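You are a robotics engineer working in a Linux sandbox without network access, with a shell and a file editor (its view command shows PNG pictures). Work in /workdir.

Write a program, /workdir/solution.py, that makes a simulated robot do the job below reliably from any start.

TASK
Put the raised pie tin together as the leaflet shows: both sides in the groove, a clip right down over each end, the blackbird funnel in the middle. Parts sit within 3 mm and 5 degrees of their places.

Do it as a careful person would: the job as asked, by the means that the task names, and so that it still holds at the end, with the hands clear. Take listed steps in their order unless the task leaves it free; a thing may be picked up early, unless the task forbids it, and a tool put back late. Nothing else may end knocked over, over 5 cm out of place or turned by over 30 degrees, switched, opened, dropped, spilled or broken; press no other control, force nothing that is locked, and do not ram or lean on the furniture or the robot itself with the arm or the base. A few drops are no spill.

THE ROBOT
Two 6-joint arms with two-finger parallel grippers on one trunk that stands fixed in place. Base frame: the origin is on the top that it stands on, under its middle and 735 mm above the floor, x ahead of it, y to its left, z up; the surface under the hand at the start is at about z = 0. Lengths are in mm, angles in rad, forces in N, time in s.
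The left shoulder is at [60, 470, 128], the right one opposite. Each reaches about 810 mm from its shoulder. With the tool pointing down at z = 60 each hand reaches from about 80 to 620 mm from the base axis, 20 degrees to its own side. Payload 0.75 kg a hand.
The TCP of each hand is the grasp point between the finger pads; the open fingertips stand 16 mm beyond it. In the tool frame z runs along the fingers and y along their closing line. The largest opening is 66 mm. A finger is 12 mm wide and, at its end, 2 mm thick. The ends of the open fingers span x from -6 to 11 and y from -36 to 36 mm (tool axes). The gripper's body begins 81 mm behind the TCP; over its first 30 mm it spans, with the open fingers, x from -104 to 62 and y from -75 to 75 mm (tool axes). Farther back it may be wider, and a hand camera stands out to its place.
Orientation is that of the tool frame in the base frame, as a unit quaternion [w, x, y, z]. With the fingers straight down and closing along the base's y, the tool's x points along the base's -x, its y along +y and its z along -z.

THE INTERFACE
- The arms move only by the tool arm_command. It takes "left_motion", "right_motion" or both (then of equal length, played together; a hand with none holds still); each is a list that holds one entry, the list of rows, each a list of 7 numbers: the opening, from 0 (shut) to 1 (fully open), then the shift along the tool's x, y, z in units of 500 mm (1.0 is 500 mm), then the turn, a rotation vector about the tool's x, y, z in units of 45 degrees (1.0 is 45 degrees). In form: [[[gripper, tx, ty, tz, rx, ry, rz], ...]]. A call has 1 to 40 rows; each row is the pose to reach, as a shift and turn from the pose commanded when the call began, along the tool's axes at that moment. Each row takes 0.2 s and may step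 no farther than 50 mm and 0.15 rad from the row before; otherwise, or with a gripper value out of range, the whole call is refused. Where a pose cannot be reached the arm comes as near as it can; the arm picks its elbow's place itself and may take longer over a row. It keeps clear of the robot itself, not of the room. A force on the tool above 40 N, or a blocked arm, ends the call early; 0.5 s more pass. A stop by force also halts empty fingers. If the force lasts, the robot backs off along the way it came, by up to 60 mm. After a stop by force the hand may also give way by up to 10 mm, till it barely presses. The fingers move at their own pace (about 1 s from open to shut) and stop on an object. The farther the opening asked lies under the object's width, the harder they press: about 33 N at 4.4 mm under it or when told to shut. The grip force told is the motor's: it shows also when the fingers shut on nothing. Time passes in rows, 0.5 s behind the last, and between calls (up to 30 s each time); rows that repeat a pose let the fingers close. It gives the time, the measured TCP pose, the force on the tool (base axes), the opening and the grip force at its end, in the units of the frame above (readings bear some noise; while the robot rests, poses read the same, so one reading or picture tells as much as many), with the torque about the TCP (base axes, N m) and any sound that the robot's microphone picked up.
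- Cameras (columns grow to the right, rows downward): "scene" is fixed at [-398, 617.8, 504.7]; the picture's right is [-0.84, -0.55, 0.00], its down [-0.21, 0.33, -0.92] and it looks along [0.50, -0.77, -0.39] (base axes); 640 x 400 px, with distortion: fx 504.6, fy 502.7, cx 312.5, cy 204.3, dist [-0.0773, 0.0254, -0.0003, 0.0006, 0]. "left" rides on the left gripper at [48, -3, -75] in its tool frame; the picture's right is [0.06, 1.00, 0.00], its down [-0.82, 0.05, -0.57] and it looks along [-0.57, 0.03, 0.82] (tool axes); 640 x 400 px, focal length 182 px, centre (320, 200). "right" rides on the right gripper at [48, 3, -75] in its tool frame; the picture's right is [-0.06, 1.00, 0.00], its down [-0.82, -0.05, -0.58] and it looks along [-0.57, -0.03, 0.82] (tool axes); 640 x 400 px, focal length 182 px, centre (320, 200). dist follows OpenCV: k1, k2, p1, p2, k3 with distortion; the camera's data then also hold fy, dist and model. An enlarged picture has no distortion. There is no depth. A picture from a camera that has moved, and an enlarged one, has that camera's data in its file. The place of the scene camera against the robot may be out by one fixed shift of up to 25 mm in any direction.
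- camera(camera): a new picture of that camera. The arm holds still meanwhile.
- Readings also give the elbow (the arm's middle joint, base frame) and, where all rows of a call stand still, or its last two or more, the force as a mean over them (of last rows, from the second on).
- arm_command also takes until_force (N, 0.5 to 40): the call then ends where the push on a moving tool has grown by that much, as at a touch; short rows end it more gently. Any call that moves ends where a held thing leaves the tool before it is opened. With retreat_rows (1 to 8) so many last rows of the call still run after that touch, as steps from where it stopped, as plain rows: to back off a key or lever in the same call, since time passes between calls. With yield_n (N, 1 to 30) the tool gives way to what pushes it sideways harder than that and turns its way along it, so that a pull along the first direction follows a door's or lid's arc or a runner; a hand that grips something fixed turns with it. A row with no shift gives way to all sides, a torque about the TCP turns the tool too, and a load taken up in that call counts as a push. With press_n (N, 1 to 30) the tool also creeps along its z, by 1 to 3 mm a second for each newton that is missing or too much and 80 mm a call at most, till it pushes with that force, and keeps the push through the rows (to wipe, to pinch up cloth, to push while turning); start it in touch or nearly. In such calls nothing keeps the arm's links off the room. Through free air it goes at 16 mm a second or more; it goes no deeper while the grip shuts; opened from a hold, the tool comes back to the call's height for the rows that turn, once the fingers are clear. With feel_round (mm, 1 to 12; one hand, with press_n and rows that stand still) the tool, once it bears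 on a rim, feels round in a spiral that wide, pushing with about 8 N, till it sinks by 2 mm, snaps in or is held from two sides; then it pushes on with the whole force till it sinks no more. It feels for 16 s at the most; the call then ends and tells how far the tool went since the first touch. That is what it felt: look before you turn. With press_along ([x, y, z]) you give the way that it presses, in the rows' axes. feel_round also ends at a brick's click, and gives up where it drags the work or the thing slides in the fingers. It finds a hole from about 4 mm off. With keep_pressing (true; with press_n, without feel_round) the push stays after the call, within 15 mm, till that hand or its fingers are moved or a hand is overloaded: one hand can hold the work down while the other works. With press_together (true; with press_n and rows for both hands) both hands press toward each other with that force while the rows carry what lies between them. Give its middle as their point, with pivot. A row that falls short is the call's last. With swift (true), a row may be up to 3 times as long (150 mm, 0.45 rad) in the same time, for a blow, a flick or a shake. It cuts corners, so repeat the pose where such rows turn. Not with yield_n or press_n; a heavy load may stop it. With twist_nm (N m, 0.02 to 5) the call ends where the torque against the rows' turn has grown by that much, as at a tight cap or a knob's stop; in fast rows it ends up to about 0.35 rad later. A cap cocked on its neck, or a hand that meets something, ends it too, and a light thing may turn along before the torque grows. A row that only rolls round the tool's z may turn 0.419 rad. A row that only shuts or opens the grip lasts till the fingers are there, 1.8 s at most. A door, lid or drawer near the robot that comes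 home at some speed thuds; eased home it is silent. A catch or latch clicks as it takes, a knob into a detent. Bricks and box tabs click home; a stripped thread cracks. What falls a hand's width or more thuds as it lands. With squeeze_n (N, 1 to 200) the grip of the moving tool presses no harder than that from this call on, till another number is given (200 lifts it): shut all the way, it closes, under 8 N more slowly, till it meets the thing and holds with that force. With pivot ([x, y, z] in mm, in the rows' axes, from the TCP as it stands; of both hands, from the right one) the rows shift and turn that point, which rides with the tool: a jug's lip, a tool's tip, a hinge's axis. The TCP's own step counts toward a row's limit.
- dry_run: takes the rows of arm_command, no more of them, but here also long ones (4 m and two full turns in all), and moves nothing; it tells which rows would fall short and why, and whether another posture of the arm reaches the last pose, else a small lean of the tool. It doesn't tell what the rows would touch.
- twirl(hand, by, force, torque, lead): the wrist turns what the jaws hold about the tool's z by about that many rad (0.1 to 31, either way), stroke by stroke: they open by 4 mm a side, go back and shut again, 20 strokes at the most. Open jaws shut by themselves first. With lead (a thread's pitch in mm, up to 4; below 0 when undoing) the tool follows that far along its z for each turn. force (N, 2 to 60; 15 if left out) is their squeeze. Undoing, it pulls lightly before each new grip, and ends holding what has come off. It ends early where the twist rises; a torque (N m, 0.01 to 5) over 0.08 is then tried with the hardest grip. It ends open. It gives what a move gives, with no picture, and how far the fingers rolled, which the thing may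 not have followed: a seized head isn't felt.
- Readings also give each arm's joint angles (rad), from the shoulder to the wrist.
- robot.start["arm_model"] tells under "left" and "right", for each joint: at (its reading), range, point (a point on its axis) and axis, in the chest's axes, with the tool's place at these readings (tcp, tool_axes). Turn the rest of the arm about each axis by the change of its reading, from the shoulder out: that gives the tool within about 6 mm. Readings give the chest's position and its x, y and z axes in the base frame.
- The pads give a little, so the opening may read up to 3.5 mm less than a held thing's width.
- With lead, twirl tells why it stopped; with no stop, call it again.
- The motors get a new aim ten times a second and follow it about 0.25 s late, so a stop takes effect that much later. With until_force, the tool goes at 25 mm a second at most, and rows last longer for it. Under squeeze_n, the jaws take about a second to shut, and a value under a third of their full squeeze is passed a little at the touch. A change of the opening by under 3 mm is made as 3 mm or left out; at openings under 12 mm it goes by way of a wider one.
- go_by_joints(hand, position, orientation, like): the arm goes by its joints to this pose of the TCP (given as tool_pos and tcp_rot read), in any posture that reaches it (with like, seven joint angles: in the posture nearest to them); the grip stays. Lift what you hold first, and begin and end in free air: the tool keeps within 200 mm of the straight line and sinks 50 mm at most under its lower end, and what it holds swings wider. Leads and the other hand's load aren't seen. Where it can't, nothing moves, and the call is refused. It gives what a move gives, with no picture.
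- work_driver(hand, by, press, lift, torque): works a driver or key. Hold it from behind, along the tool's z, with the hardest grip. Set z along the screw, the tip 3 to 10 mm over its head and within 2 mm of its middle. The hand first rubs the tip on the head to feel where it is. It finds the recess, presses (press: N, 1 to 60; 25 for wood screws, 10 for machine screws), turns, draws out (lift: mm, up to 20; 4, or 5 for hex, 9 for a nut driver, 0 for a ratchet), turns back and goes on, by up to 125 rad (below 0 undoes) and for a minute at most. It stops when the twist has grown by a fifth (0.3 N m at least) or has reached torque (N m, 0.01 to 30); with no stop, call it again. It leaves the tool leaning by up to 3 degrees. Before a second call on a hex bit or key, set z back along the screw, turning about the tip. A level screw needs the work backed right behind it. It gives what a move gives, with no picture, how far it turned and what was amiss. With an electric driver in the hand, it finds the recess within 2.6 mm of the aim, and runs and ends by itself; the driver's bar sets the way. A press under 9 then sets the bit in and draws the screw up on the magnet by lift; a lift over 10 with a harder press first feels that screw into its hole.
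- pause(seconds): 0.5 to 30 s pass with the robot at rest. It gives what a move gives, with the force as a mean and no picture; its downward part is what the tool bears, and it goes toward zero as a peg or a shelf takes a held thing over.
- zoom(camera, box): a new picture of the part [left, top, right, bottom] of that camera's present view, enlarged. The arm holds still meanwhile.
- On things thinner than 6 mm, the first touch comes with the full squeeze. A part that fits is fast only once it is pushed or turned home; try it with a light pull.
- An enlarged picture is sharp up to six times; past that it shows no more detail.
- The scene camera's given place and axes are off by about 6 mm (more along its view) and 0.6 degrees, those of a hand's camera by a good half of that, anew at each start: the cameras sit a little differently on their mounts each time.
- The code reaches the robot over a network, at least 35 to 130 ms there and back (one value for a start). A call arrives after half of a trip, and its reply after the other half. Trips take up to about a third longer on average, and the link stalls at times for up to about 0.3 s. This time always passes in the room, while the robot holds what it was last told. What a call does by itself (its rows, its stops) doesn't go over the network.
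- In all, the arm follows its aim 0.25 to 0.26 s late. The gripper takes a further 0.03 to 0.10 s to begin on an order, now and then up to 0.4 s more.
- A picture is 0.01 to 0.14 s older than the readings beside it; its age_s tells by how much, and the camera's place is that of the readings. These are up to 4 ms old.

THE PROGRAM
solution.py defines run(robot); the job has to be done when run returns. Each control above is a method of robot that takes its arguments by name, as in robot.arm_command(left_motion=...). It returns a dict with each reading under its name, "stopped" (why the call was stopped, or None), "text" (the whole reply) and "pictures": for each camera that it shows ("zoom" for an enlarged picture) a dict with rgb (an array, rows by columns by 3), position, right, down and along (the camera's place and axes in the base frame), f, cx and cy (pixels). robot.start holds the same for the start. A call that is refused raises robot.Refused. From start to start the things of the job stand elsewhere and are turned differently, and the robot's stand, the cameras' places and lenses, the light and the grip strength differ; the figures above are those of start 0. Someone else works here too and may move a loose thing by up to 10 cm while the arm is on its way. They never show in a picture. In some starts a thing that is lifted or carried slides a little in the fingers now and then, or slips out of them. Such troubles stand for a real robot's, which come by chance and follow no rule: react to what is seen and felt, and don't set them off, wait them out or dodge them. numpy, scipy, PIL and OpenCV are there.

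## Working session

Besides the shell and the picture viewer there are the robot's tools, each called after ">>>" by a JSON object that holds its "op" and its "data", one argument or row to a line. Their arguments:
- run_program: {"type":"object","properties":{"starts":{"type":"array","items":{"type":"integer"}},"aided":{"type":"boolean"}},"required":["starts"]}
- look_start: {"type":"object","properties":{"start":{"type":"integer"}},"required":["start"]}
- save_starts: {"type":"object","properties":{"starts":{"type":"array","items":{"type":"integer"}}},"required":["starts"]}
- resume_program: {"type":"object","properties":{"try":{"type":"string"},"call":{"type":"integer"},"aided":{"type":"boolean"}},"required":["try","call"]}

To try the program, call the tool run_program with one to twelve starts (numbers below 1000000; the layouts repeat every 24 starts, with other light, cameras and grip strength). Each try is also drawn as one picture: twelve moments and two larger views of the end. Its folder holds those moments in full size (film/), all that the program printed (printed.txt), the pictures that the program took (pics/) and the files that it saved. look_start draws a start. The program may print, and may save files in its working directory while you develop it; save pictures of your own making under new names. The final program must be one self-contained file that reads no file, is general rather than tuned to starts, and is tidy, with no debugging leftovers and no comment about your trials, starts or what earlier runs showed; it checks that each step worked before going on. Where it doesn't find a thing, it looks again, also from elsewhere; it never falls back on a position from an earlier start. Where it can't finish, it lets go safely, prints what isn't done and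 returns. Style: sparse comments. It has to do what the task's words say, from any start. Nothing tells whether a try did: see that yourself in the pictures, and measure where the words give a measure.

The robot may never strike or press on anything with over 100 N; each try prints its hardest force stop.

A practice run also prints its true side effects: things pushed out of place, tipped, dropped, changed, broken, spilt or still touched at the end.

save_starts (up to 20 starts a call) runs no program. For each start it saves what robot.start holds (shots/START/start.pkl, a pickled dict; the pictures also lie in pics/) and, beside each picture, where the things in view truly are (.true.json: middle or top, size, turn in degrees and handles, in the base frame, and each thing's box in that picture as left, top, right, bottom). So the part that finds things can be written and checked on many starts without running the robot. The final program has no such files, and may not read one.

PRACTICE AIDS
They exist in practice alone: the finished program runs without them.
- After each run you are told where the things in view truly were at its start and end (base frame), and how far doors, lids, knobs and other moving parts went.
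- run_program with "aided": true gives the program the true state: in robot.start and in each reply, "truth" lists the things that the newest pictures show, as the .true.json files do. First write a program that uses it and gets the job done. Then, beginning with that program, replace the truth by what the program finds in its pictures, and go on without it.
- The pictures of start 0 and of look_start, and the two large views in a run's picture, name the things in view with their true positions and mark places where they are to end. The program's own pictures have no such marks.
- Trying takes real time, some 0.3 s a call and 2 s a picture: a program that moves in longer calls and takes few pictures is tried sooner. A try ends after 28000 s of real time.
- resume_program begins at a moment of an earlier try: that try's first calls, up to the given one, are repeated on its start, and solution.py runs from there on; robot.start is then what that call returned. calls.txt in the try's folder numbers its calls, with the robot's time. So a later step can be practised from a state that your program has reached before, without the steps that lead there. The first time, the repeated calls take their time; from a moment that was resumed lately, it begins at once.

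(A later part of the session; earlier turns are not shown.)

```bash
cd /workdir && cat src/p1.py src/p8.py
```

```text
"""Assembles the raised pie tin in the leaflet's order: funnel, two sides, two clips.

The hand cameras fit edge models of the parts. The same fits calibrate the soft arms.
Lengths are in mm, angles in rad, poses are 4 x 4 matrices, twists are (shift, turn).
"""
import itertools

import cv2
import numpy as np
from scipy.linalg import block_diag
from scipy.ndimage import gaussian_filter1d
from scipy.spatial import ConvexHull

DEG = np.pi / 180
X, Y, Z = np.eye(3)
DOWN = np.diag([-1.0, 1.0, -1.0])


class Trouble(Exception):
    """A step didn't work."""


# ---------------------------------------------------------------- geometry

def unit(v):
    return v / (np.linalg.norm(v, axis=-1, keepdims=True) + 1e-12)


def turn(vector):
    return cv2.Rodrigues(np.asarray(vector, float))[0]


def turn_vector(R):
    sine = np.array([R[2, 1] - R[1, 2], R[0, 2] - R[2, 0], R[1, 0] - R[0, 1]]) / 2
    cosine = (np.trace(R) - 1) / 2
    if cosine < -0.99:
        return cv2.Rodrigues(np.ascontiguousarray(R))[0].ravel()
    return unit(sine) * np.arctan2(np.linalg.norm(sine), cosine)


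def rot_y(angle):
    c, s = np.cos(angle), np.sin(angle)
    return np.array([[c, 0, s], [0, 1, 0], [-s, 0, c]])


def rot_z(angle):
    c, s = np.cos(angle), np.sin(angle)
    return np.array([[c, -s, 0], [s, c, 0], [0, 0, 1]])


def pose(position=(0, 0, 0), R=None):
    T = np.eye(4)
    T[:3, 3] = position
    if R is not None:
        T[:3, :3] = R
    return T


def inverse(T):
    return pose(-T[:3, 3] @ T[:3, :3], T[:3, :3].T)


def apply(T, points):
    return np.asarray(points, float) @ T[:3, :3].T + T[:3, 3]


def from_twist(twist):
    return pose(twist[:3], turn(twist[3:]))


def to_twist(T):
    return np.concatenate([T[:3, 3], turn_vector(T[:3, :3])])


def adjoint(T):
    (x, y, z), R = T[:3, 3], T[:3, :3]
    A = np.zeros((6, 6))
    A[:3, :3] = A[3:, 3:] = R
    A[:3, 3:] = np.array([[0, -z, y], [z, 0, -x], [-y, x, 0]]) @ R
    return A


def distance(A, B):
    return np.linalg.norm(A[:3, 3] - B[:3, 3])


def tilt(T):
    return np.arccos(np.clip(T[2, 2], -1, 1))


def heading(T):
    return np.arctan2(T[1, 0] - T[0, 1], T[0, 0] + T[1, 1])


def spread(shift, turning):
    return np.concatenate([np.broadcast_to(shift, 3), np.broadcast_to(turning, 3) * DEG]).astype(float)


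def between(A, B, share):
    return A @ from_twist(share * to_twist(inverse(A) @ B))


# ---------------------------------------------------------------- arms

UPPER_ARM, FOREARM, HAND = np.hypot(300, 60), 300.0, 199.75
BEND = np.arctan2(60, 300)
LOWEST = np.array([-2.9, -1.2, 0.40, -2.9, 0.30, -2.95])
HIGHEST = np.array([2.9, 1.18, 2.95, 2.9, 2.13, 2.95])
SLACK = np.array([0.7, 1.0, 1.2, 2.0, 2.0, 2.5]) / 1000
FULL_OPENING = 66.0


class Arm:
    """Kinematics and motion of one arm, in the joint angles that its motors read."""

    def __init__(self, robot, name):
        self.robot, self.name = robot, name
        self.side = 1 if name == "left" else -1
        self.shoulder = np.array([60, 470 * self.side, 128.0])
        self.opening = FULL_OPENING
        self.friction = np.array([[0, 0, -2, 0, -9, 0], [5, 8, 5, 2, 2.5, 4]]).T / 1000
        self.doubt = np.tile(np.diag([0.004, 0.002]) ** 2, (6, 1, 1))
        self.read(robot.start)
        self.aim = self.forward(self.q + self.lead(self.q, 0))

    def frames(self, q):
        upper = rot_z(q[0])
        fore = upper @ rot_y(q[1] + q[2])
        cuff = fore @ rot_z(q[3])
        R = cuff @ rot_y(q[4]) @ rot_z(q[5])
        elbow = self.shoulder + UPPER_ARM * (upper @ rot_y(q[1] + BEND))[:, 2]
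        wrist = elbow + FOREARM * fore[:, 2]
        axes = np.array([Z, upper[:, 1], upper[:, 1], fore[:, 2], cuff[:, 1], R[:, 2]])
        origins = np.array([self.shoulder, self.shoulder, elbow, wrist, wrist, wrist])
        return axes, origins, pose(wrist + HAND * R[:, 2], R)

    def forward(self, q):
        return self.frames(q)[2]

    def backward(self, T):
        wrist = T[:3, 3] - HAND * T[:3, 2] - self.shoulder
        reach = np.linalg.norm(wrist)
        slope = np.arctan2(np.hypot(*wrist[:2]), wrist[2])
        excess = UPPER_ARM ** 2 - FOREARM ** 2
        upper = slope - np.arccos(min(1, (reach ** 2 + excess) / (2 * UPPER_ARM * reach))) - BEND
        fore = slope + np.arccos(np.clip((reach ** 2 - excess) / (2 * FOREARM * reach), -1, 1))
        azimuth = np.arctan2(wrist[1], wrist[0])
        M = (rot_z(azimuth) @ rot_y(fore)).T @ T[:3, :3]
        return np.array([azimuth, upper, fore - upper, np.arctan2(M[1, 2], M[0, 2]),
                         np.arccos(np.clip(M[2, 2], -1, 1)), np.arctan2(M[2, 1], -M[2, 0])])

    def gravity(self, q):
        """The joints' load from the arm's own weight, in rough units."""
        axes, origins, T = self.frames(q)
        palm = origins[3] + 100 * T[:3, 2]
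        load = np.zeros(6)
        for mass, point, joints in ((0.7, origins[2], 2), (0.7, origins[3], 3), (0.6, palm, 6),
                                    (0.3, palm - 50 * T[:3, 0], 6)):
            lever = point - origins[:joints]
            load[:joints] += mass * (lever[:, 0] * axes[:joints, 1] - lever[:, 1] * axes[:joints, 0])
        return load / 1000

    def band(self, q):
        return np.array([1, 0.33 + 1.1 * self.gravity(q)[1], 1, 1, 1, 1])

    def lead(self, q, heading):
        """How far the command is ahead of joints that have last moved that way."""
        sag = np.array([0, -0.02 * self.gravity(q)[1], 0, 0, 0, 0])
        return sag + self.friction[:, 0] + self.friction[:, 1] * self.band(q) * heading

    def learn(self, heading, travel):
        """Kalman update of each joint's offset and friction from where it came to rest."""
        self.doubt[:, 0, 0] += 0.0004 ** 2 + (0.004 * min(travel, 1)) ** 2
        surprise = self.backward(self.aim) - self.q - self.lead(self.q, heading)
        for j in np.flatnonzero(heading):
            H = np.array([1, self.band(self.q)[j] * heading[j]])
            gain = self.doubt[j] @ H / (H @ self.doubt[j] @ H + 0.002 ** 2)
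            self.friction[j] += gain * np.clip(surprise[j], -0.012, 0.012)
            self.doubt[j] -= np.outer(gain, H @ self.doubt[j])
        self.friction[:, 1] = np.maximum(self.friction[:, 1], 0.001)

    def read(self, reply):
        w, *v = reply[self.name + "_tcp_rot"]
        R = turn(2 * np.arctan2(np.linalg.norm(v), w) * unit(np.array(v)))
        self.q = self.backward(pose(reply[self.name + "_tool_pos"], R))
        self.width = reply[self.name + "_grip_width"]
        self.force = np.array(reply[self.name + "_contact_force"])

    def send(self, aims, **options):
        """Plays commanded poses; returns why the robot cut them short, or None."""
        while aims:
            twists = [to_twist(inverse(self.aim) @ T) for T in aims[:40]]
            rows = [[self.opening / FULL_OPENING, *(t[:3] / 500), *(t[3:] / (45 * DEG))]
                    for t in itertools.takewhile(lambda t: np.linalg.norm(t[3:]) < 2.8, twists)]
            motion = {self.name + "_motion": [np.array(rows).tolist()]}
            reply = self.robot.arm_command(**motion, **options)
            self.aim, aims = aims[len(rows) - 1], aims[len(rows):]
            self.read(reply)
            reason = reply["stopped"] or ("out of reach" if "out of reach" in reply["text"] else None)
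            if reason:
                self.read(self.robot.pause(seconds=0.5))
                self.aim = self.forward(self.q + self.lead(self.q, 0))
                self.doubt[:, 0, 0] += 0.005 ** 2
                return reason
        return None

    def timed(self, path, pace):
        """Spaces rows along a joint path, easing in and out."""
        path = np.array([self.q, *path])
        poses = [self.forward(q) for q in path]
        legs = [max(distance(A, B) / 28, np.abs(b - a).max() / 0.1, np.abs(b - a).sum() / 0.2,
                    np.linalg.norm(turn_vector(A[:3, :3].T @ B[:3, :3])) / 0.1, 1e-9)
                for a, b, A, B in zip(path, path[1:], poses, poses[1:])]
        along = np.concatenate([[0], np.cumsum(legs)]) / pace
        for count in itertools.count(2):
            k = np.arange(count)
            speed = np.minimum(1, np.minimum((k + 1) / 3, (count - k - 0.5) / 4))
            if speed.sum() >= along[-1]:
                break
        marks = np.cumsum(speed) / speed.sum() * along[-1]
        return np.stack([np.interp(marks, along, joint) for joint in path.T], 1)

    def follow(self, path, pace=1.0, free=True, **options):
        """Moves along a joint path, leading each joint by its friction and sag."""
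        start = anchor = self.q
        strain = self.backward(self.aim) - start - self.lead(start, 0)
        resting = np.clip(strain / (self.friction[:, 1] * self.band(start)), -2, 2)
        heading, aims = np.zeros(6), []
        for q in self.timed(path, pace):
            moving = np.abs(q - anchor) > SLACK
            heading = np.where(moving, np.sign(q - anchor), heading)
            anchor = np.where(moving, q, anchor)
            goal = np.where(heading == 0, start, q)
            aims.append(self.forward(goal + self.lead(q, np.where(heading == 0, resting, heading))))
        reason = self.send(aims + [aims[-1]] * 2, **options)
        if free and not reason:
            self.learn(heading, np.linalg.norm(self.q - start))
        return reason

    def grip(self, opening, **options):
        self.opening = opening
        return self.send([self.aim] * 4, **options)


# ---------------------------------------------------------------- the job

SURVEY = [((280, 260, 275), 0, -4), ((220, 110, 265), 80, -4), ((240, 260, 275), 0, 14), ((185, 290, 265), 10, 31)]
ORDER = [(FUNNEL, "the funnel"), (SIDE, "a side"), (CLIP, "a clip")]


def report(*words):
    print(*words)


class Job:
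    def __init__(self, robot):
        self.scene = Scene(robot)
        self.seated = {}

    # -------- moving

    def go(self, hand, path, pace=1.0, **options):
        reason = "no way there" if path is None else hand.follow(path, pace, **options)
        if reason:
            raise Trouble(f"the {hand.name} hand stopped: {reason}")

    def travel(self, hand, goal):
        if goal is None:
            raise Trouble(f"out of the {hand.name} hand's reach")
        space = Space(self.scene, hand)
        self.go(hand, space.carry(goal) if hand.held else space.route(goal), 0.7 if hand.held else 1.0)

    def park(self, hand):
        if np.abs(hand.q - home(hand)).max() > 0.1:
            self.travel(hand, home(hand))

    def glide(self, hand, T, pace=0.5, **options):
        self.go(hand, straight(hand, hand.tool(), T), pace, **options)

    def settle(self, hand, T, points, tolerance):
        """Corrects the tool till points that ride with it are where they belong; the joints stick a little."""
        for k in range(8):
            self.glide(hand, T, 0.3)
            miss = (apply(hand.tool(), points) - apply(T, points)) * [1, 1, 0.6]
            if np.linalg.norm(miss, axis=1).max() < tolerance * (1 + k / 5):
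                break
        report('   settle', k + 1, miss.round(1).tolist())

    # -------- looking

    def survey(self):
        pictures = []
        for views in (SURVEY[:1], SURVEY[1:]):
            for hand in self.scene.hands:
                for view in views:
                    self.travel(hand, stance(hand, *view))
                    pictures.append(self.scene.shoot(hand))
        return pictures

    def find_all(self):
        scene = self.scene
        pictures = self.survey()
        for thing in scene.things[:6]:
            scene.locate(thing, pictures)
        for clip, x in zip(scene.clips, (-30, 30)):
            clip.put(scene.holder, pose((x, 0, BLADE_TOP - SLOT_DEPTH)), (1, 0.4, 0.3), 0.7)

    def look(self, hand, things, focus):
        picture = self.scene.shoot(hand, focus)
        seen = {thing: self.scene.sight(picture, thing) for thing in self.scene.things if thing in things}
        report('   look', hand.name, round(picture.f), *(f"{t.name}:{s}" for t, s in seen.items()))
        return seen

    def measure(self, hand, origin, thing, points, tolerance, things):
        """Looks from the hand, then from the other one, till the thing's points are known well enough."""
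        scene, helper, used, seen = self.scene, self.scene.other(hand), [], False
        for k in range(4):
            focus = np.vstack([apply(t.pose(), t.body.corners) for t in things[:1 if thing.body is CLIP else 2]])
            if k:
                self.go(helper, plan_view(scene, helper, origin, thing, points, things, focus, used))
                used.append(helper.q)
            seen |= bool(self.look(helper if k else hand, things, focus)[thing])
            sigma = doubt(scene.graph.predict(origin.chain(), thing.chain())[1], points)
            report('   sigma', round(sigma, 2))
            if seen and sigma < tolerance * (1 + k / 4):
                return
        raise Trouble(f"can't make out the {thing.name}")

    # -------- handling

    def pick(self, hand, thing, grasp):
        scene, handling = self.scene, HANDLING[thing.body]
        self.park(scene.other(hand))
        self.travel(hand, hand.joints(backed(thing.pose() @ grasp)))
        picture = scene.shoot(hand)
        report('   wide', *(f"{t.name}:{scene.sight(picture, t)}" for t in scene.things if t.known() and len(t.body.edges)))
        self.measure(hand, hand, thing, grasp[None, :3, 3], 1.2, [thing] + [thing.parent] * bool(thing.parent))
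        hand.grip(handling.approach)
        self.glide(hand, thing.pose() @ grasp @ pose(-8 * Z))
        self.settle(hand, thing.pose() @ grasp, np.zeros((1, 3)), 1.0)
        self.look(hand, [thing], apply(thing.pose(), thing.body.corners))
        held = inverse(hand.tool()) @ thing.pose()
        hand.grip(0)
        report('   gripped', hand.width, to_twist(held @ grasp).round(2))
        hand.renew()
        hand.held = thing
        thing.put(hand, held, 2, 2)
        self.glide(hand, raised(hand.tool(), handling.lift), 0.3, free=False)
        report('   lifted', hand.width, hand.force)
        self.look(hand, [thing, scene.holder], apply(thing.pose(), thing.body.corners))

    def place(self, hand, place):
        scene, thing = self.scene, hand.held
        handling, base = HANDLING[thing.body], scene.base
        things = [thing, base] + [t for t in self.seated if t.body is SIDE]

        def tool_for(T):
            return base.pose() @ T @ inverse(thing.link.pose())

        self.travel(hand, hand.joints(tool_for(handling.staging(place))))
        thing.loosen(2, 2)
        self.measure(hand, base, thing, handling.points, 0.5, things)
        points = apply(thing.link.pose(), handling.points)
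        if handling.aside:
            self.glide(hand, tool_for(raised(place, handling.hover) @ pose(3 * Y)), 0.3)
        aim = place @ pose(bool(handling.aside) * 0.5 * Y)
        self.settle(hand, tool_for(raised(aim, handling.entry + 3)), points, 0.7)
        self.measure(hand, base, thing, handling.points, 0.5, things)
        report('   before', self.offset(thing, place), hand.force)
        self.settle(hand, tool_for(raised(aim, handling.entry + 3)), apply(thing.link.pose(), handling.points), 0.7)
        self.glide(hand, tool_for(raised(aim, -1)), 0.15, free=False)
        for k in range(10):
            height = self.offset(thing, place)[2]
            report('   down', self.offset(thing, place), hand.force)
            if hand.force[2] > (25 if thing.body is CLIP else 12):
                break
            hand.send([raised(hand.aim, -depth) for depth in (1, 2, 2)])
        hand.grip(handling.release)
        thing.put(base, inverse(base.pose()) @ thing.pose(), 2, 2)
        base.loosen(2, 1.5)
        hand.held = None
        hand.renew()
        self.glide(hand, raised(hand.tool(), 3), 0.2, free=False)
        self.glide(hand, backed(hand.tool()), 0.4)
        hand.grip(FULL_OPENING)
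        self.measure(hand, base, thing, handling.points, 0.6, things)
        report('   result', self.offset(thing, place))
        self.seated[thing] = place

    def offset(self, thing, place):
        return (to_twist(inverse(self.scene.base.pose() @ place) @ thing.pose()) / spread(1, 1)).round(1)

    def assemble(self):
        self.find_all()
        for body, _ in ORDER:
            for _ in HANDLING[body].places:
                things = [t for t in self.scene.things if t.body is body and t not in self.seated]
                places = [T for poses in HANDLING[body].places for T in poses
                          if not any(P is Q for P in poses for Q in self.seated.values())]
                hand, thing, grasp, place = plan_transfer(self.scene, things, places)
                report(thing.name, hand.name, grasp[:3, 3].round(), round(np.arcsin(grasp[2, 0]) / DEG))
                if body is FUNNEL:
                    self.travel(hand, hand.joints(backed(thing.pose() @ grasp)))
                    picture = self.scene.shoot(hand, apply(thing.pose(), thing.body.corners))
                    self.scene.face_beak(picture)
                    self.scene.sight(picture, thing)
                    hand, thing, grasp, place = plan_transfer(self.scene, things, places)
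                self.pick(hand, thing, grasp)
                self.place(hand, place)
        for hand in self.scene.hands:
            self.park(hand)


def run(robot):
    Job(robot).assemble()
```

```bash
cd /workdir && cat src/p2.py src/p3.py
```

```text
# ---------------------------------------------------------------- shapes

BRIGHT, ON_TABLE, DARK, WARM, RIDGE, STEP = range(6)
EDGE = np.dtype([("point", float, 3), ("tangent", float, 3), ("outward", float, 3),
                 ("faces", float, (2, 3)), ("kind", int), ("outline", bool)])


def creases(corners, spacing):
    """Points along a convex piece's edges, with their direction and the two faces that meet there."""
    hull = ConvexHull(corners)
    for face, neighbours in enumerate(hull.neighbors):
        for k, other in enumerate(neighbours):
            faces = hull.equations[[face, other], :3]
            if other > face and faces[0] @ faces[1] < 0.99999:
                a, b = hull.points[np.delete(hull.simplices[face], k)]
                count = max(1, round(np.linalg.norm(b - a) / spacing))
                for share in (np.arange(count) + 0.5) / count:
                    yield a + share * (b - a), unit(b - a), faces


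def outline(corners, kind, spacing, keep=lambda point: True, outermost=True):
    """Edges that show where they bound a convex piece; the outermost must bound the whole body too."""
    return [(point, tangent, unit(faces.sum(0)), faces, kind, outermost)
            for point, tangent, faces in creases(corners, spacing) if keep(point)]


def line(points, outward, kind, facing=None):
    """A fixed edge; with facing, it shows only from that side."""
    points = np.asarray(points, float)
    outward = np.broadcast_to(outward, points.shape)
    faces = [(Z, -Z)] * len(points) if facing is None else [(n, 0 * n) for n in facing]
    return [(p, t, o, f, kind, False)
            for p, t, o, f in zip(points, unit(np.gradient(points, axis=0)), outward, faces)]


def box(xs, ys, zs):
    return np.array(list(itertools.product(xs, ys, zs)), float)


def circle(count):
    angles = np.arange(count) * 2 * np.pi / count
    return np.stack([np.cos(angles), np.sin(angles), 0 * angles], 1)


def lathe(profile, count=20):
    return np.vstack([radius * circle(count) + z * Z for z, radius in profile])


class Body:
    """Convex pieces, for clearance and hiding, and the edges that a camera can fit."""

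    def __init__(self, pieces, edges=(), spacing=14, least_share=0.65):
        planes = [np.unique(ConvexHull(p).equations.round(4), axis=0) for p in pieces]
        self.planes = np.vstack(planes)
        self.firsts = np.cumsum([0] + [len(p) for p in planes[:-1]])
        self.corners = np.vstack(pieces)
        points = np.vstack([self.corners] + [[c[0] for c in creases(p, spacing)] for p in pieces])
        self.points = points[np.unique((points / 5).round(), axis=0, return_index=True)[1]]
        self.centre = (self.corners.min(0) + self.corners.max(0)) / 2
        self.radius = np.linalg.norm(self.corners - self.centre, axis=1).max()
        self.edges, self.least_share = np.array(list(edges), EDGE), least_share

    def clearances(self, points):
        heights = points @ self.planes[:, :3].T + self.planes[:, 3]
        return np.maximum.reduceat(heights, self.firsts, axis=1).min(1)

    def clearance(self, points):
        return self.clearances(points[np.linalg.norm(points - self.centre, axis=1) < self.radius + FAR]).min(initial=FAR)

    def hides(self, eye, points, margin=0.0, beyond=-2.0):
        """Which lines of sight meet the body, up to so far beyond their points."""
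        start = self.planes[:, :3] @ eye + self.planes[:, 3] - margin
        closing = (eye - points) @ self.planes[:, :3].T
        crossing = start / np.where(np.abs(closing) < 1e-9, 1e-9, closing)
        enter = np.maximum.reduceat(np.where(closing > -1e-9, crossing, 0), self.firsts, axis=1)
        leave = np.minimum.reduceat(np.where(closing > -1e-9, np.inf, crossing), self.firsts, axis=1)
        end = 1 + beyond / np.linalg.norm(eye - points, axis=1)
        return (np.maximum(enter, 0) < np.minimum(leave, end[:, None])).any(1)


FAR = 40.0


def gap(these, those):
    """The least clearance between two lists of (body, pose), up to FAR."""
    least = FAR
    for (a, A), (b, B) in itertools.product(these, those):
        if np.linalg.norm(apply(A, a.centre) - apply(B, b.centre)) < a.radius + b.radius + least:
            T = inverse(B) @ A
            least = min(least, b.clearance(apply(T, a.points)), a.clearance(apply(inverse(T), b.points)))
    return least


ARC_CENTRE, WALL_RADIUS, PLATE_RADIUS = 42.67, 90.6, 109.1
GROOVE_FLOOR, ISLAND_TOP, RING_TOP = 4.0, 11.0, 17.0
SIDE_HEIGHT, FLANGE_END, CLIP_PLACE = 75.0, 102.0, 90.0
SLOT_DEPTH, CLIP_HEIGHT, BLADE_TOP = 50.0, 68.0, 66.0


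def arc(radius, z, count, share=1.0):
    """One of the two curves of the tin's oval, and its outward directions."""
    angles = np.arccos(ARC_CENTRE / radius) * share * np.linspace(-1, 1, count)
    outward = np.stack([np.sin(angles), np.cos(angles), 0 * angles], 1)
    return radius * outward + [0, -ARC_CENTRE, z], outward


def oval(radius, heights, count=11):
    half = np.vstack([arc(radius, z, count)[0] for z in heights])
    return np.vstack([half, half * [-1, -1, 1]])


def make_base():
    points, outward = arc(PLATE_RADIUS, 3.7, 56, 0.97)
    edges = [e for flip in ([1, 1, 1], [-1, -1, 1]) for e in line(points * flip, outward * flip, ON_TABLE)]
    return Body([oval(PLATE_RADIUS, (0, GROOVE_FLOOR)), oval(96.5, (1, ISLAND_TOP)),
                 lathe([(1, 20.3), (RING_TOP, 20.3)], 10)], edges, least_share=0.8)


def make_side():
    inner, outer = (arc(WALL_RADIUS + d, 0, 11, s)[0] for d, s in ((-1.1, 1), (1.1, 0.975)))
    sections = [np.vstack([inner[k:k + 2], outer[k:k + 2]]) for k in range(10)]
    edges = line(arc(WALL_RADIUS, SIDE_HEIGHT - 0.2, 56, 0.94)[0], Z, RIDGE)
    heights = np.arange(5, 72, 6)
    for s in (-1, 1):
        sections += [box((79 * s, FLANGE_END * s), (0, 2.4), (0,)), box((99 * s, FLANGE_END * s), (0, 4.8), (0,))]
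        edges += outline(np.vstack([sections[-1], sections[-1] + SIDE_HEIGHT * Z]), STEP, 6, lambda p: 3 < p[2] < 72)
        foot, outward = arc(WALL_RADIUS + 1.1 * s, 0, 28, 0.92)
        edges += line(foot, -Z, STEP, facing=s * outward - 0.2 * Z)
        along = s * np.arange(83, 99, 2.5)
        edges += line([(x, 1.0, SIDE_HEIGHT - 0.2) for x in along], Z, RIDGE)
        for y, normal in ((0, -Y), (2.4, Y)):
            edges += line([(x, y, 0) for x in along[::2]], -Z, STEP, facing=[normal - 0.2 * Z] * 4)
        edges += line([(s * 79, 0, z) for z in heights], X, STEP, facing=[-Y] * len(heights))
    return Body([np.vstack([p, p + SIDE_HEIGHT * Z]) for p in sections], edges, least_share=0.55)


def make_funnel():
    trunk = lathe([(0, 16.2), (30, 16.5), (45, 16), (56, 13.5), (70, 9.8)])
    head = lathe([(69, 9.8), (77, 10), (83, 9.7), (89, 7.5), (92, 3)], 12)
    edges = outline(trunk, DARK, 4, lambda p: 15 < p[2] < 69) + outline(head, DARK, 3, lambda p: 70 < p[2] < 89)
    edges += outline(trunk, STEP, 4, lambda p: 1 < p[2] < 11)
    for z, outward, kind in ((0, -Z, STEP), (12, Z, BRIGHT)):
        edges += line(16.2 * circle(32) + z * Z, outward, kind, facing=circle(32) - 0.03 * Z)
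    beak = []
    for root, lean, length in (((0, -0.1, 91.8), 10, 10.5), ((0, 4.9, 90.6), -38, 11.6)):
        cone = lathe([(0, 2.8), (length, 0.3)], 10)
        beak.append(apply(pose(root, turn(lean * DEG * X)), cone))
        edges += outline(beak[-1], WARM, 1.5, lambda p: 1 < np.linalg.norm(p - root) - 2.5 < 7, False)
    for s in (-1, 1):
        ring = circle(8)[:, [2, 0, 1]]
        edges += line(1.85 * ring + [s * 10.6, 1, 82.3], ring, WARM, facing=[s * X] * 8)
    return Body([trunk, head, *beak], edges, least_share=0.55)


def make_clip():
    def prism(section):
        return np.array([(x, y, z) for x in (-4.5, 4.5) for y, z in section], float)

    half = [(5.4, SLOT_DEPTH), (8, 56.5), (8, 63), (6, 66.5), (2.5, CLIP_HEIGHT)]
    pieces = [prism([(s * y, z) for y, z in half for s in (-1, 1)])]
    prong = [(5, 0), (6.9, 0), (5.4, SLOT_DEPTH), (2.8, SLOT_DEPTH), (2.8, 6)]
    pieces += [prism([(s * y, z) for y, z in prong]) for s in (-1, 1)]
    return Body(pieces, [e for p in pieces for e in outline(p, WARM, 2.5)], spacing=8)


def make_holder():
    plate = box((-55, 55), (-25, 25), (0, 10))
    blades = [box((x - 8, x + 8), (-2.4, 2.4), (1, BLADE_TOP)) for x in (-30, 30)]
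    return Body([plate, *blades], outline(plate, WARM, 4))


def make_finger(s):
    """The finger on side s of the tool's y, with its pad at y = 0."""
    sections = [((-1.5, 8), 2, 16), ((-6, 11), 7, 0), ((-14, 21), 31, -42), ((-16, 24), 36, -81)]
    return Body([np.vstack([box(xs, (0, s * thickness), (z,)) for xs, thickness, z in sections])], spacing=9)


def make_fingertips():
    """The outline of the fully open fingers as their own camera sees it."""
    edges = []
    for s in (-1, 1):
        for a, b, outward in FINGER_LINES:
            edges += line(np.linspace(a, b, 8) * [1, s, 1], np.multiply(outward, [1, s, 1]), DARK)
    return Body([box((-1, 1), (-1, 1), (-200, -199))], edges)


FINGER_LINES = [((7, 33.05, 16), (-0.5, 33.05, 16), (0, -1, 1)),
                ((-2, 33.3, 14), (-5.5, 33.6, -4), (-1, -1, 0)),
                ((9.2, 35.5, 14), (16.8, 47, -19), (1, 0, 0))]

BASE, SIDE, FUNNEL, CLIP, HOLDER = make_base(), make_side(), make_funnel(), make_clip(), make_holder()
LEAFLET = Body([np.vstack([box((-210, 210), (-97, 97), (0,)), box((-210, 210), (36, 46), (265,))])], spacing=30)
FINGERS, FINGERTIPS = {s: make_finger(s) for s in (-1, 1)}, make_fingertips()
PALM = Body([box((-38, 38), (-75, 75), (-111, -81)), box((-106, -30), (-25, 25), (-152, -102)),
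             box((-34, 34), (-34, 34), (-228, -111))], spacing=20)
LENS = Body([box((34, 62), (-16, 16), (-95, -66))])
LIMB = Body([box((-32, 32), (-36, 36), (-20, 310))], spacing=35)
POLE = Body([lathe([(0, 48), (95, 48)], 10), lathe([(90, 36), (135, 30)], 8),
             np.vstack([lathe([(100, 24)], 8), lathe([(700, 24)], 8) - 170 * X])], spacing=30)
PEDESTAL = Body([lathe([(0, 108), (16, 108)], 8), lathe([(0, 76), (160, 70)], 8),
                 box((-190, -60), (-55, 55), (0, 75))], spacing=30)


# ---------------------------------------------------------------- estimation

class Unknown:
    """Numbers that the graph estimates; their prior is zero."""

    def __init__(self, graph, sigma):
        self.value, self.sigma = np.zeros(len(sigma)), np.asarray(sigma, float)
        self.index = graph.add(self)


class Link(Unknown):
    """An uncertain pose in a chain of poses; it gives along and about the pivot's axes."""

    def __init__(self, graph, prior, sigma, pivot=None):
        super().__init__(graph, sigma)
        self.pivot = prior if pivot is None else pivot
        self.rest = inverse(self.pivot) @ prior

    def pose(self):
        return self.pivot @ from_twist(self.value) @ self.rest

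    def extend(self, T):
        T = T @ self.pivot @ from_twist(self.value)
        return T @ self.rest, adjoint(T)


class Stance:
    """The start of a chain: a hand at given joint readings."""

    def __init__(self, hand, q):
        self.hand, self.q, self.load, self.index = hand, q, hand.gravity(q), hand.errors.index

    def extend(self, _):
        axes, origins, T = self.hand.frames(self.q + self.hand.error(self.load))
        twists = np.hstack([np.cross(origins, axes), axes]).T
        return T, np.hstack([twists, twists * self.load])


def chain_pose(chain):
    T = np.eye(4)
    for element in chain:
        T = element.extend(T)[0]
    return T


class Graph:
    """Least squares over the arms' errors and the things' poses, from all sightings."""

    def __init__(self):
        self.unknowns, self.sightings, self.covariance = [], [], np.zeros((0, 0))

    def add(self, unknown):
        first = len(self.covariance)
        self.covariance = block_diag(self.covariance, np.diag(unknown.sigma ** 2))
        self.unknowns.append(unknown)
        return slice(first, len(self.covariance))

    def drop_last(self):
        first = self.unknowns.pop().index.start
        self.covariance = self.covariance[:first, :first]

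    def relative(self, origin, target):
        """The pose of one chain's end from the other's, and its derivative in the target's frame."""
        ends, J = [], np.zeros((6, len(self.covariance)))
        for chain, sign in ((origin, -1), (target, 1)):
            T = np.eye(4)
            for element in chain:
                T, columns = element.extend(T)
                J[:, element.index] += sign * columns
            ends.append(T)
        return inverse(ends[0]) @ ends[1], adjoint(inverse(ends[1])) @ J

    def predict(self, origin, target):
        T, J = self.relative(origin, target)
        return T, J @ self.covariance @ J.T

    def solve(self, rounds=2):
        sigma = np.concatenate([u.sigma for u in self.unknowns])
        for _ in range(rounds):
            rows, misses = [np.diag(1 / sigma)], [np.concatenate([u.value for u in self.unknowns]) / sigma]
            for camera, target, match in self.sightings:
                T, J = self.relative(camera, target)
                miss = match.weights @ to_twist(inverse(match.T) @ T) + match.miss
                trust = 1 if match.fresh else (1 + (miss @ miss / 25) ** 2) ** -0.25
                rows.append(trust * match.weights @ J)
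                misses.append(trust * miss)
            A = np.vstack(rows) * sigma
            self.covariance = np.linalg.inv(A.T @ A) * np.outer(sigma, sigma)
            step = -self.covariance @ (np.concatenate(misses) @ A / sigma)
            for u in self.unknowns:
                u.value = u.value + step[u.index]
            for _, _, match in self.sightings:
                match.fresh = False


class Hand(Arm):
    """An arm with its calibration: true poses instead of read ones."""

    def __init__(self, robot, name, graph):
        super().__init__(robot, name)
        self.graph, self.held, self.tint = graph, None, np.array([75.0, 100.0, 130.0])
        self.errors = Unknown(graph, [0.015, 0.02, 0.02, 0.05, 0.05, 0.05, 1e-3, 0.02, 0.025, 0.08, 0.08, 0.05])
        data = robot.start["pictures"][name]
        left, _, right = np.linalg.svd(np.stack([data["right"], data["down"], data["along"]], 1))
        camera = pose(data["position"], left @ right)
        self.mount = Link(graph, inverse(self.forward(self.q)) @ camera, spread((2.4, 2.4, 4.5), 0.4))
        self.renew()

    def renew(self):
        """Allows for a new small error, as after a long move or a change of load."""
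        self.drift, self.drift_q = Link(self.graph, np.eye(4), spread(0.3, 0.08)), self.q

    def follow(self, path, pace=1.0, free=True, **options):
        reason = super().follow(path, pace, free, **options)
        if np.linalg.norm(self.q - self.drift_q) > 0.6:
            self.renew()
        return reason

    def error(self, load):
        return self.errors.value[:6] + self.errors.value[6:] * load

    def chain(self):
        return [Stance(self, self.q), self.drift]

    def tool(self, q=None):
        q = self.q if q is None else q
        return self.forward(q + self.error(self.gravity(q))) @ self.drift.pose()

    def joints(self, T):
        """The readings at which the tool truly has this pose, or None."""
        true = self.backward(T @ inverse(self.drift.pose()))
        q = true - self.error(self.gravity(true - self.error(self.gravity(true))))
        return q if (q > LOWEST).all() and (q < HIGHEST).all() and true[2] > BEND + 0.05 else None

    def bodies(self, q=None, opening=None):
        """The two fingers, palm, camera, forearm, upper arm and pedestal."""
        q = self.q if q is None else q
        opening = self.width if opening is None else opening
        axes, origins, _ = self.frames(q)
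        T = self.tool(q)
        parts = [(FINGERS[s], T @ pose(s * opening / 2 * Y)) for s in (-1, 1)] + [(PALM, T), (LENS, T)]
        for a, b in (origins[2:4], origins[1:3]):
            along = unit(b - a)
            parts.append((LIMB, pose(a, np.stack([np.cross(axes[1], along), axes[1], along], 1))))
        return parts + [(PEDESTAL, pose(self.shoulder * [1, 1, 0]))]


class Thing:
    """A thing on the table (no parent), on another thing or in a hand."""

    def __init__(self, name, body, graph):
        self.name, self.body, self.graph, self.parent, self.link = name, body, graph, None, None

    def put(self, parent, T, shift, turning):
        """Gives it a new pose on its parent, uncertain by so many mm and degrees."""
        pivot, sigma = pose(apply(T, self.body.centre)), spread(shift, turning)
        if parent is None:
            sigma[2:5] = spread(0.02, 0.01)[2:5]
        elif isinstance(parent, Hand):
            pivot, sigma = np.eye(4), sigma * [1, 0.5, 1, 0.6, 1.6, 0.6]
        self.parent, self.link = parent, Link(self.graph, T, sigma, pivot)

    def loosen(self, shift, turning):
        self.put(self.parent, self.link.pose(), shift, turning)

    def chain(self):
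        return (self.parent.chain() if self.parent else []) + [self.link]

    def known(self):
        return self.link is not None and (not isinstance(self.parent, Thing) or self.parent.known())

    def pose(self):
        return chain_pose(self.chain())
```

```bash
cd /workdir && cat src/p4.py src/p5.py src/p6.py
```

```text
# ---------------------------------------------------------------- vision

FOCUS, FRAME = 181.5, np.array([640, 400])


def ramp(value, low, high):
    return np.clip((value - low) / (high - low), 0, 1)


def warmth(colours):
    return (colours[..., 0] - colours[..., 2]) / (colours[..., 0] + colours[..., 2] + 0.2)


def framing(points):
    """The part of a hand camera's view that holds these points, given in its frame, with a margin."""
    pixels = (points[:, :2] / np.maximum(points[:, 2:], 20) * FOCUS + FRAME / 2).clip(0, FRAME)
    margin = 6 + 10 * FOCUS / max(np.median(points[:, 2]), 50)
    size = FRAME * np.clip(((np.ptp(pixels, axis=0) + 2 * margin) / FRAME).max(), 1 / 6, 1)
    return ((pixels.min(0) + pixels.max(0) - size) / 2).clip(0, FRAME - size), size


class Picture:
    """A hand camera's picture, with colours relative to the table top's."""

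    def __init__(self, hand, other, data):
        rgb = data["rgb"].astype(np.float32)
        self.hand, self.f, self.features = hand, data["f"], None
        self.size = np.array(rgb.shape[1::-1])
        self.centre = np.array([data["cx"], data["cy"]]) - 0.5
        r, g, b = rgb[::4, ::4].reshape(-1, 3).T
        blue = (b > 1.2 * r) & (g > 1.07 * r) & (b > 0.97 * g) & (b > 50)
        if blue.mean() > 0.05:
            tint = np.median([r[blue], g[blue], b[blue]], axis=1)
            hand.tint = tint if self.f < 250 else hand.tint * tint[1] / hand.tint[1]
        self.colours = rgb / hand.tint.astype(np.float32)
        self.chain = hand.chain() + [hand.mount]
        self.own = [(body, inverse(hand.tool()) @ T) for body, T in hand.bodies()[:2]]
        self.others = other.bodies() + hand.bodies()[4:]

    def pose(self):
        return chain_pose(self.chain)

    def project(self, points):
        return points[..., :2] / np.maximum(points[..., 2:], 1) * self.f + self.centre

    def covers(self, points):
        pixels = self.project(points)
        return (points[..., 2] > 15) & ((pixels > 3) & (pixels < self.size - 4)).all(-1)

    def robot(self):
        """The robot's parts in the camera's frame."""
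        to_camera, from_tool = inverse(self.pose()), inverse(self.hand.mount.pose())
        return [(b, from_tool @ T) for b, T in self.own] + [(b, to_camera @ T) for b, T in self.others]


def visible_edges(body, T, blockers, covers):
    """The edges of a body that a camera sees; all poses are in the camera's frame."""
    eye = inverse(T)[:3, 3]
    facing = np.einsum("nkj,nj->nk", body.edges["faces"], eye - body.edges["point"]) > 0
    edges = body.edges[(facing[:, 0] != facing[:, 1]) & covers(apply(T, body.edges["point"]))]
    sight = unit(edges["point"] - eye)
    edges = edges[np.linalg.norm(np.cross(sight, edges["tangent"]), axis=1) > 0.2]
    outside = edges["point"] + 0.4 * edges["outward"] * edges["outline"][:, None]
    edges = edges[~body.hides(eye, outside, -0.2, np.where(edges["outline"], 1000.0, -2.5))]
    middle = apply(T, body.centre)
    for blocker, B in blockers:
        centre = apply(B, blocker.centre)
        share = np.clip(centre @ middle / (middle @ middle), 0, 1)
        if len(edges) and np.linalg.norm(centre - share * middle) < blocker.radius + body.radius:
            back = inverse(B)
            edges = edges[~blocker.hides(back[:3, 3], apply(back @ T, edges["point"]), 1.0, -4.0)]
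    return edges


def edge_geometry(edges, T, f):
    """Each edge point in the camera's frame, its outward direction in the picture, and how far
    it moves that way, in pixels, with a twist of the body."""
    R, points = T[:3, :3], apply(T, edges["point"])
    across = np.cross(points, edges["tangent"] @ R.T)
    across *= np.where(((edges["outward"] @ R.T) * across).sum(1) < 0, -1, 1)[:, None]
    across /= np.linalg.norm(across[:, :2], axis=1, keepdims=True) + 1e-9
    slope = across * (f / np.maximum(points[:, 2:], 1)) @ R
    return points, across[:, :2], np.hstack([slope, np.cross(edges["point"], slope)])


def edge_response(picture, edges, pixels, normals, offsets, grain, scale):
    """How strongly, and how clearly, each edge shows at offsets of half a grain along its normal."""
    spots = pixels[:, None] + offsets[:, None] * normals[:, None]
    aside = grain * normals[:, None, ::-1] * [1, -1]
    colours = sum(cv2.remap(picture.colours, (spots + k * aside).astype(np.float32), None, cv2.INTER_LINEAR,
                            borderMode=cv2.BORDER_REPLICATE) for k in (-1, 0, 1)) / 3
    kind = edges["kind"][:, None]
    value = np.select([kind == DARK, kind == WARM], [-colours.mean(-1), warmth(colours)], colours[..., 0])
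    response = -6 * gaussian_filter1d(value, 2, order=1, mode="nearest")
    slopes = 6 * gaussian_filter1d(colours, 2, axis=1, order=1, mode="nearest")
    response = np.where(kind == STEP, np.hypot(slopes.mean(-1), 3 * slopes.std(-1)), response)
    level = np.where(kind == WARM, 0.4, np.abs(gaussian_filter1d(value, 5, mode="nearest")) + 0.15)

    def beside(profiles, millimetres):
        shift = np.sign(millimetres) * (np.abs(millimetres) * 2 * scale / grain + 3).round().astype(int)
        return np.take_along_axis(profiles, (np.arange(len(offsets)) + shift[:, None]).clip(0, len(offsets) - 1), 1)

    smooth = gaussian_filter1d(value, 1.5, mode="nearest")
    height = np.where(kind == RIDGE, 2 * (smooth - np.maximum(beside(smooth, -1), beside(smooth, 1))), response)
    clarity = np.tanh(np.maximum(height, 0) / level / 0.4)
    clarity *= np.where(kind == ON_TABLE, ramp(beside(warmth(colours), 4), 0.2, 0.1), 1)
    crest = gaussian_filter1d(value, max(1.5, 1.3 * np.median(scale) / grain), mode="nearest")
    return np.where(kind == RIDGE, crest, response), clarity


def edge_weights(scale):
    return 1 / (0.35 ** 2 + (0.15 * scale) ** 2) / max(1, len(scale) / 25)


def condense(J, misses, weights, T):
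    """Turns many edges into six weighted equations, with a floor for model and reading errors."""
    Q, R = np.linalg.qr(J * np.sqrt(weights)[:, None])
    lever = adjoint(inverse(T)) * spread(0.1, 0.045)
    floor = np.diag(spread(0.12, 0.08) ** 2) + lever @ lever.T
    whiten = np.linalg.inv(np.linalg.cholesky(np.eye(6) + R @ floor @ R.T))
    return whiten @ R, -whiten @ Q.T @ (misses * np.sqrt(weights))


class Match:
    """A body's pose in a camera's frame, from its edges and a Gaussian expectation."""

    def __init__(self, picture, body, T, covariance, blockers, rng):
        self.T, self.count, self.share = T, 0, 0.0
        self.fresh, self.in_view, self.good = True, False, False
        prior, doubt, step = np.linalg.inv(covariance), covariance, np.zeros(6)
        for stage in range(7):
            if stage in (0, 3):
                edges = visible_edges(body, self.T, blockers, picture.covers)
                if len(edges) < 14:
                    return
            points, normals, J = edge_geometry(edges, self.T, picture.f)
            scale = picture.f / np.maximum(points[:, 2], 15)
            grain = max(0.7, 0.25 * np.median(scale))
            reach = min(3 * np.sqrt(((J @ doubt) * J).sum(1).max()), 90 * grain)
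            if stage == 0:
                least_share = body.least_share * (0.75 if reach < 4 * np.median(scale) else 1)
            offsets = np.arange(-(n := int(2 * reach / grain) + 14), n + 1) * grain / 2
            response, score = edge_response(picture, edges, picture.project(points), normals, offsets, grain, scale)
            move, window = np.zeros(6), max(2 * grain, reach / 5)
            if reach > 3 * grain:
                move = self.search(score, J, doubt, prior, step, grain, window, rng)
            found, clarity = self.peaks(response, score, offsets, J @ move, window)
            for width in np.geomspace(window, max(grain, window / 3), 4):
                weight = clarity * edge_weights(scale) / (1 + ((found - J @ move) / width) ** 2) ** 2
                information = J.T @ (J * weight[:, None])
                move = np.linalg.solve(information + prior, J.T @ (weight * found) - prior @ step)
            step = step + move
            self.T, doubt = T @ from_twist(step), doubt * 0.2
        left = found - J @ move
        agreeing = (np.abs(left) < np.maximum(0.9, 0.45 * scale)) & (clarity > 0.3)
        self.count, self.share = agreeing.sum(), agreeing.mean()
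        self.in_view, self.good = True, self.count >= 12 and self.share > least_share
        self.surprise = np.sqrt(step @ prior @ step)
        self.edges, self.agreeing, self.left = edges, agreeing, left
        self.weights, self.miss = condense(J, left, weight, self.T)

    @staticmethod
    def search(score, J, doubt, prior, step, grain, window, rng):
        """The likeliest of many random moves."""
        tolerant = cv2.dilate(score.astype(np.float32), np.ones((1, 2 * int(window / grain) + 1), np.uint8))
        moves = rng.standard_normal((1500, 6)) @ np.linalg.cholesky(doubt).T * rng.uniform(0, 1.5, (1500, 1))
        columns = (moves @ J.T * 2 / grain + score.shape[1] / 2).astype(int).clip(0, score.shape[1] - 1)
        support = tolerant[np.arange(len(J)), columns].mean(1)
        return moves[np.argmax(60 * support - 0.5 * (((moves + step) @ prior) * (moves + step)).sum(1))]

    @staticmethod
    def peaks(response, score, offsets, expected, window):
        before, here, after = response[:, :-2], response[:, 1:-1], response[:, 2:]
        nearness = np.exp(-0.5 * ((offsets[1:-1] - expected[:, None]) / window) ** 2)
        merit = score[:, 1:-1] * ((here >= before) & (here > after)) * (nearness > 0.05)
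        best = np.arange(len(merit)), (merit * nearness).argmax(1)
        bend = np.minimum(before[best] - 2 * here[best] + after[best], -1e-9)
        fine = np.clip((before[best] - after[best]) / (2 * bend), -0.5, 0.5) * (offsets[1] - offsets[0])
        return offsets[1:-1][best[1]] + fine, merit[best]


# ---------------------------------------------------------------- search

CELL = 3.0
WORKSPACE = np.array([[-150, -540], [660, 540]])


def strip(xs, ys):
    return box(xs, ys, (0,))[:, :2]


def both_arcs(radius, count):
    half = arc(radius, 0, count)[0][:, :2]
    return np.vstack([half, -half])


def board(xs, z):
    return strip(xs, (-97 + 0.52 * z,))


# What a body looks like from above: (feature, height, points, weight).
LOOKS = {
    BASE: [("pale", 4, np.vstack([both_arcs(103, 10), both_arcs(75, 5)]), 0.5),
           ("pale", 4, both_arcs(118, 14), -0.5)],
    SIDE: [("ridge", 75, np.vstack([arc(WALL_RADIUS, 0, 20)[0][:, :2], strip((-98, -89, 89, 98), (0,))]), 0.9),
           ("ridge", 75, np.vstack([arc(WALL_RADIUS + d, 0, 8, 0.85)[0][:, :2] for d in (-11, 11)]), -0.3),
           ("pale", 75, np.vstack([arc(WALL_RADIUS + d, 0, 6, 0.85)[0][:, :2] for d in (-12, 12)]), -0.15)],
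    HOLDER: [("pale", 10, strip(np.linspace(-49, 49, 7), (-19, 19)), 0.4),
             ("pale", 8, np.vstack([strip(np.linspace(-48, 48, 5), (-35, 35)), strip((-65, 65), (-18, 0, 18))]), -0.35),
             ("yellow", 76, strip((-30, 30), (0,)), 0.25)],
    FUNNEL: [("yellow", 97, strip((0,), (0,)), 0.4), ("dark", 50, 36 * circle(10)[:, :2], -0.24)]
    + [("dark", z, strip((0,), (0,)), 0.12) for z in (30, 50, 70)],
    LEAFLET: [("pale", z, board(np.linspace(-200, 200, 9), z), 0.15) for z in (20, 70)]
    + [("pale", z, board((-222, 222), z), -0.15) for z in (20, 70)]
    + [("pale", 0, strip(np.linspace(-200, 200, 9), (-112,)), -0.4)],
}
LEAST_SCORE = {BASE: 0.5, SIDE: 0.5, HOLDER: 0.45, FUNNEL: 0.35, LEAFLET: 0.74}


def features(picture):
    """Maps from -1 (absent) to 1 (present) over a whole picture, and where the robot isn't in the way."""
    colours = picture.colours
    warm, red = warmth(colours), cv2.GaussianBlur(colours[..., 0], (0, 0), 0.6)
    background = cv2.morphologyEx(red, cv2.MORPH_OPEN, np.ones((5, 5)))
    maps = {"pale": ramp(warm, 0.07, 0.15) * ramp(red, 0.5, 0.8),
            "ridge": ramp((red - background) / (background + 0.2), 0.05, 0.35),
            "yellow": ramp(warm, 0.36, 0.5),
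            "dark": ramp(colours[..., 2], 0.7, 0.45)}
    pixels = np.stack(np.meshgrid(*(np.arange(4, n, 8) for n in picture.size)), -1)
    rays = np.dstack([(pixels - picture.centre) / picture.f, np.ones(pixels.shape[:2])]).reshape(-1, 3)
    hidden = np.zeros(len(rays), bool)
    for body, T in picture.robot():
        back = inverse(T)
        hidden |= body.hides(back[:3, 3], apply(back, 500 * rays), 2.0)
    free = cv2.resize(1.0 - hidden.reshape(pixels.shape[:2]), tuple(picture.size), interpolation=cv2.INTER_NEAREST)
    return {name: (2 * m - 1).astype(np.float32) for name, m in maps.items()}, free.astype(np.float32)


def top_view(pictures, name, z, grid):
    """A feature on a level plane, averaged over the pictures."""
    total = weights = 0
    for picture in pictures:
        picture.features = picture.features or features(picture)
        maps, free = picture.features
        eye = picture.pose()
        points = apply(inverse(eye), np.dstack([grid, np.full(grid.shape[:2], z)]))
        pixels = picture.project(points).astype(np.float32)
        steepness = (eye[2, 3] - z) / np.linalg.norm(points, axis=-1)
        weight = cv2.remap(free, pixels, None, cv2.INTER_NEAREST) * (points[..., 2] > 15) * ramp(steepness, 0.3, 0.6)
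        image = maps[name]
        if name in ("ridge", "yellow"):
            image = cv2.dilate(image, np.ones((3, 3)))
        total, weights = total + weight * cv2.remap(image, pixels, None, cv2.INTER_LINEAR), weights + weight
    return (total / (weights + 0.2)).astype(np.float32)


def likely_poses(body, pictures, region=WORKSPACE, count=8):
    """The best (score, pose) of a body that stands on the table."""
    border = int(max(np.linalg.norm(points, axis=1).max() for _, _, points, _ in LOOKS[body]) / CELL) + 1
    xs, ys = (np.arange(low - border * CELL, high + border * CELL, CELL) for low, high in region.T)
    grid = np.stack(np.meshgrid(xs, ys, indexing="ij"), -1)
    layers = [(top_view(pictures, name, z, grid), points, weight) for name, z, points, weight in LOOKS[body]]
    n, m = len(xs) - 2 * border, len(ys) - 2 * border
    best, yaws = np.full((n, m), -1.0), np.zeros((n, m))
    for yaw in np.arange(0, {FUNNEL: 1, BASE: 180, HOLDER: 180}.get(body, 360), 3) * DEG:
        score = 0
        for layer, points, weight in layers:
            cells = (points @ rot_z(yaw)[:2, :2].T / CELL).round().astype(int) + border
            score = score + weight / len(cells) * sum(layer[i:i + n, j:j + m] for i, j in cells)
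        yaws[score > best] = yaw
        best = np.maximum(best, score)
    best, found = cv2.GaussianBlur(best, (0, 0), 0.7), []
    for _ in range(count):
        i, j = np.unravel_index(best.argmax(), best.shape)
        found.append((best[i, j], pose([*grid[i + border, j + border], 0], rot_z(yaws[i, j]))))
        best[max(0, i - 10):i + 11, max(0, j - 10):j + 11] = -1
    return found


# ---------------------------------------------------------------- scene

class Scene:
    """What the robot knows of the things on the table, and how pictures add to it."""

    def __init__(self, robot):
        self.robot, self.graph, self.rng = robot, Graph(), np.random.default_rng(0)
        self.hands = [Hand(robot, name, self.graph) for name in ("left", "right")]
        self.things = [Thing(name, body, self.graph) for name, body in (
            ("base", BASE), ("clip holder", HOLDER), ("side", SIDE), ("side", SIDE), ("leaflet", LEAFLET),
            ("funnel", FUNNEL), ("clip", CLIP), ("clip", CLIP))]
        self.base, self.holder, _, _, self.leaflet, self.funnel, *self.clips = self.things

    def other(self, hand):
        return self.hands[hand is self.hands[0]]

    def solids(self, *without):
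        return [(t.body, t.pose()) for t in self.things if t.known() and t not in without] + [(POLE, np.eye(4))]

    def shoot(self, hand, points=None):
        """A picture from a hand, enlarged around the given points."""
        if points is not None:
            corner, size = framing(apply(inverse(hand.tool() @ hand.mount.pose()), points))
            if size[0] < 0.8 * FRAME[0]:
                reply = self.robot.zoom(camera=hand.name, box=[int(v) for v in (*corner, *(corner + size))])
                return Picture(hand, self.other(hand), reply["pictures"]["zoom"])
        picture = Picture(hand, self.other(hand), self.robot.camera(camera=hand.name)["pictures"][hand.name])
        if hand.width > FULL_OPENING - 1:
            self.record(picture, picture.chain[:-1], self.match(picture, FINGERTIPS, picture.chain[:-1], []))
        return picture

    def match(self, picture, body, chain, blockers):
        T, covariance = self.graph.predict(picture.chain, chain)
        return Match(picture, body, T, covariance + np.diag(spread(0.3, 0.1) ** 2), blockers, self.rng)

    def match_thing(self, picture, thing):
        to_camera = inverse(picture.pose())
        blockers = picture.robot() + [(body, to_camera @ T) for body, T in self.solids(thing)]
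        return self.match(picture, thing.body, thing.chain(), blockers)

    def record(self, picture, chain, match):
        if match.good:
            self.graph.sightings.append((picture.chain, chain, match))
            self.graph.solve()
        return match.good

    def sight(self, picture, thing):
        """Whether the picture shows the thing at or near its pose; None if it couldn't show it."""
        match = self.match_thing(picture, thing)
        if not match.in_view:
            return None
        if match.share < 0.85 or match.surprise > 4.5:
            before = thing.link
            thing.loosen(5, 5)
            shifted = self.match_thing(picture, thing)
            if shifted.good and (shifted.count > 1.25 * match.count + 4 or match.surprise > 4.5):
                match = shifted
            else:
                thing.link = before
                self.graph.drop_last()
        return self.record(picture, thing.chain(), match)

    def face_beak(self, picture):
        """Turns the funnel's model till its beak lies on the one in the picture."""
        funnel, fits = self.funnel, []
        start = funnel.link.pose()
        for angle in np.arange(0, 360, 20) * DEG:
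            funnel.put(funnel.parent, start @ pose(R=rot_z(angle)), 5, 12)
            match = self.match_thing(picture, funnel)
            self.graph.drop_last()
            if match.in_view:
                found = np.sum(match.agreeing * np.where(match.edges["kind"] == WARM, 3, 1))
                fits.append((found, heading(picture.pose() @ match.T)))
        funnel.put(funnel.parent, start @ pose(R=rot_z(max(fits)[1] - heading(start) if fits else 0)), 5, 6)

    def confirm(self, thing, pictures):
        """Fits a newly found thing in all pictures; keeps that only if most of them show it."""
        before, waiting, seen = len(self.graph.sightings), list(pictures), 0
        while waiting:
            matches = [(self.match_thing(p, thing), p) for p in waiting]
            waiting = [p for match, p in matches if match.in_view]
            match, picture = max(matches, key=lambda pair: pair[0].good * pair[0].count * pair[0].share ** 4)
            if not self.record(picture, thing.chain(), match):
                break
            waiting.remove(picture)
            seen += 1
        if seen and seen >= len(waiting) / 2:
            return True
        del self.graph.sightings[before:]
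        self.graph.solve()
        return False

    def locate(self, thing, pictures, region=WORKSPACE):
        """Searches the pictures for a thing that stands on the table."""
        thing.link = None
        taken = self.solids() + [hand.bodies()[-1] for hand in self.hands]
        for score, T in likely_poses(thing.body, pictures, region):
            crowded = np.any([body.clearances(apply(inverse(B) @ T, thing.body.points)) < 6 for body, B in taken], 0)
            if score > LEAST_SCORE[thing.body] and crowded.mean() < 0.25:
                thing.put(None, T, *((12, 8) if thing is self.base else (4, 5)))
                if thing in (self.leaflet, self.funnel) or self.confirm(thing, pictures):
                    return True
        thing.link = None
        return False
```

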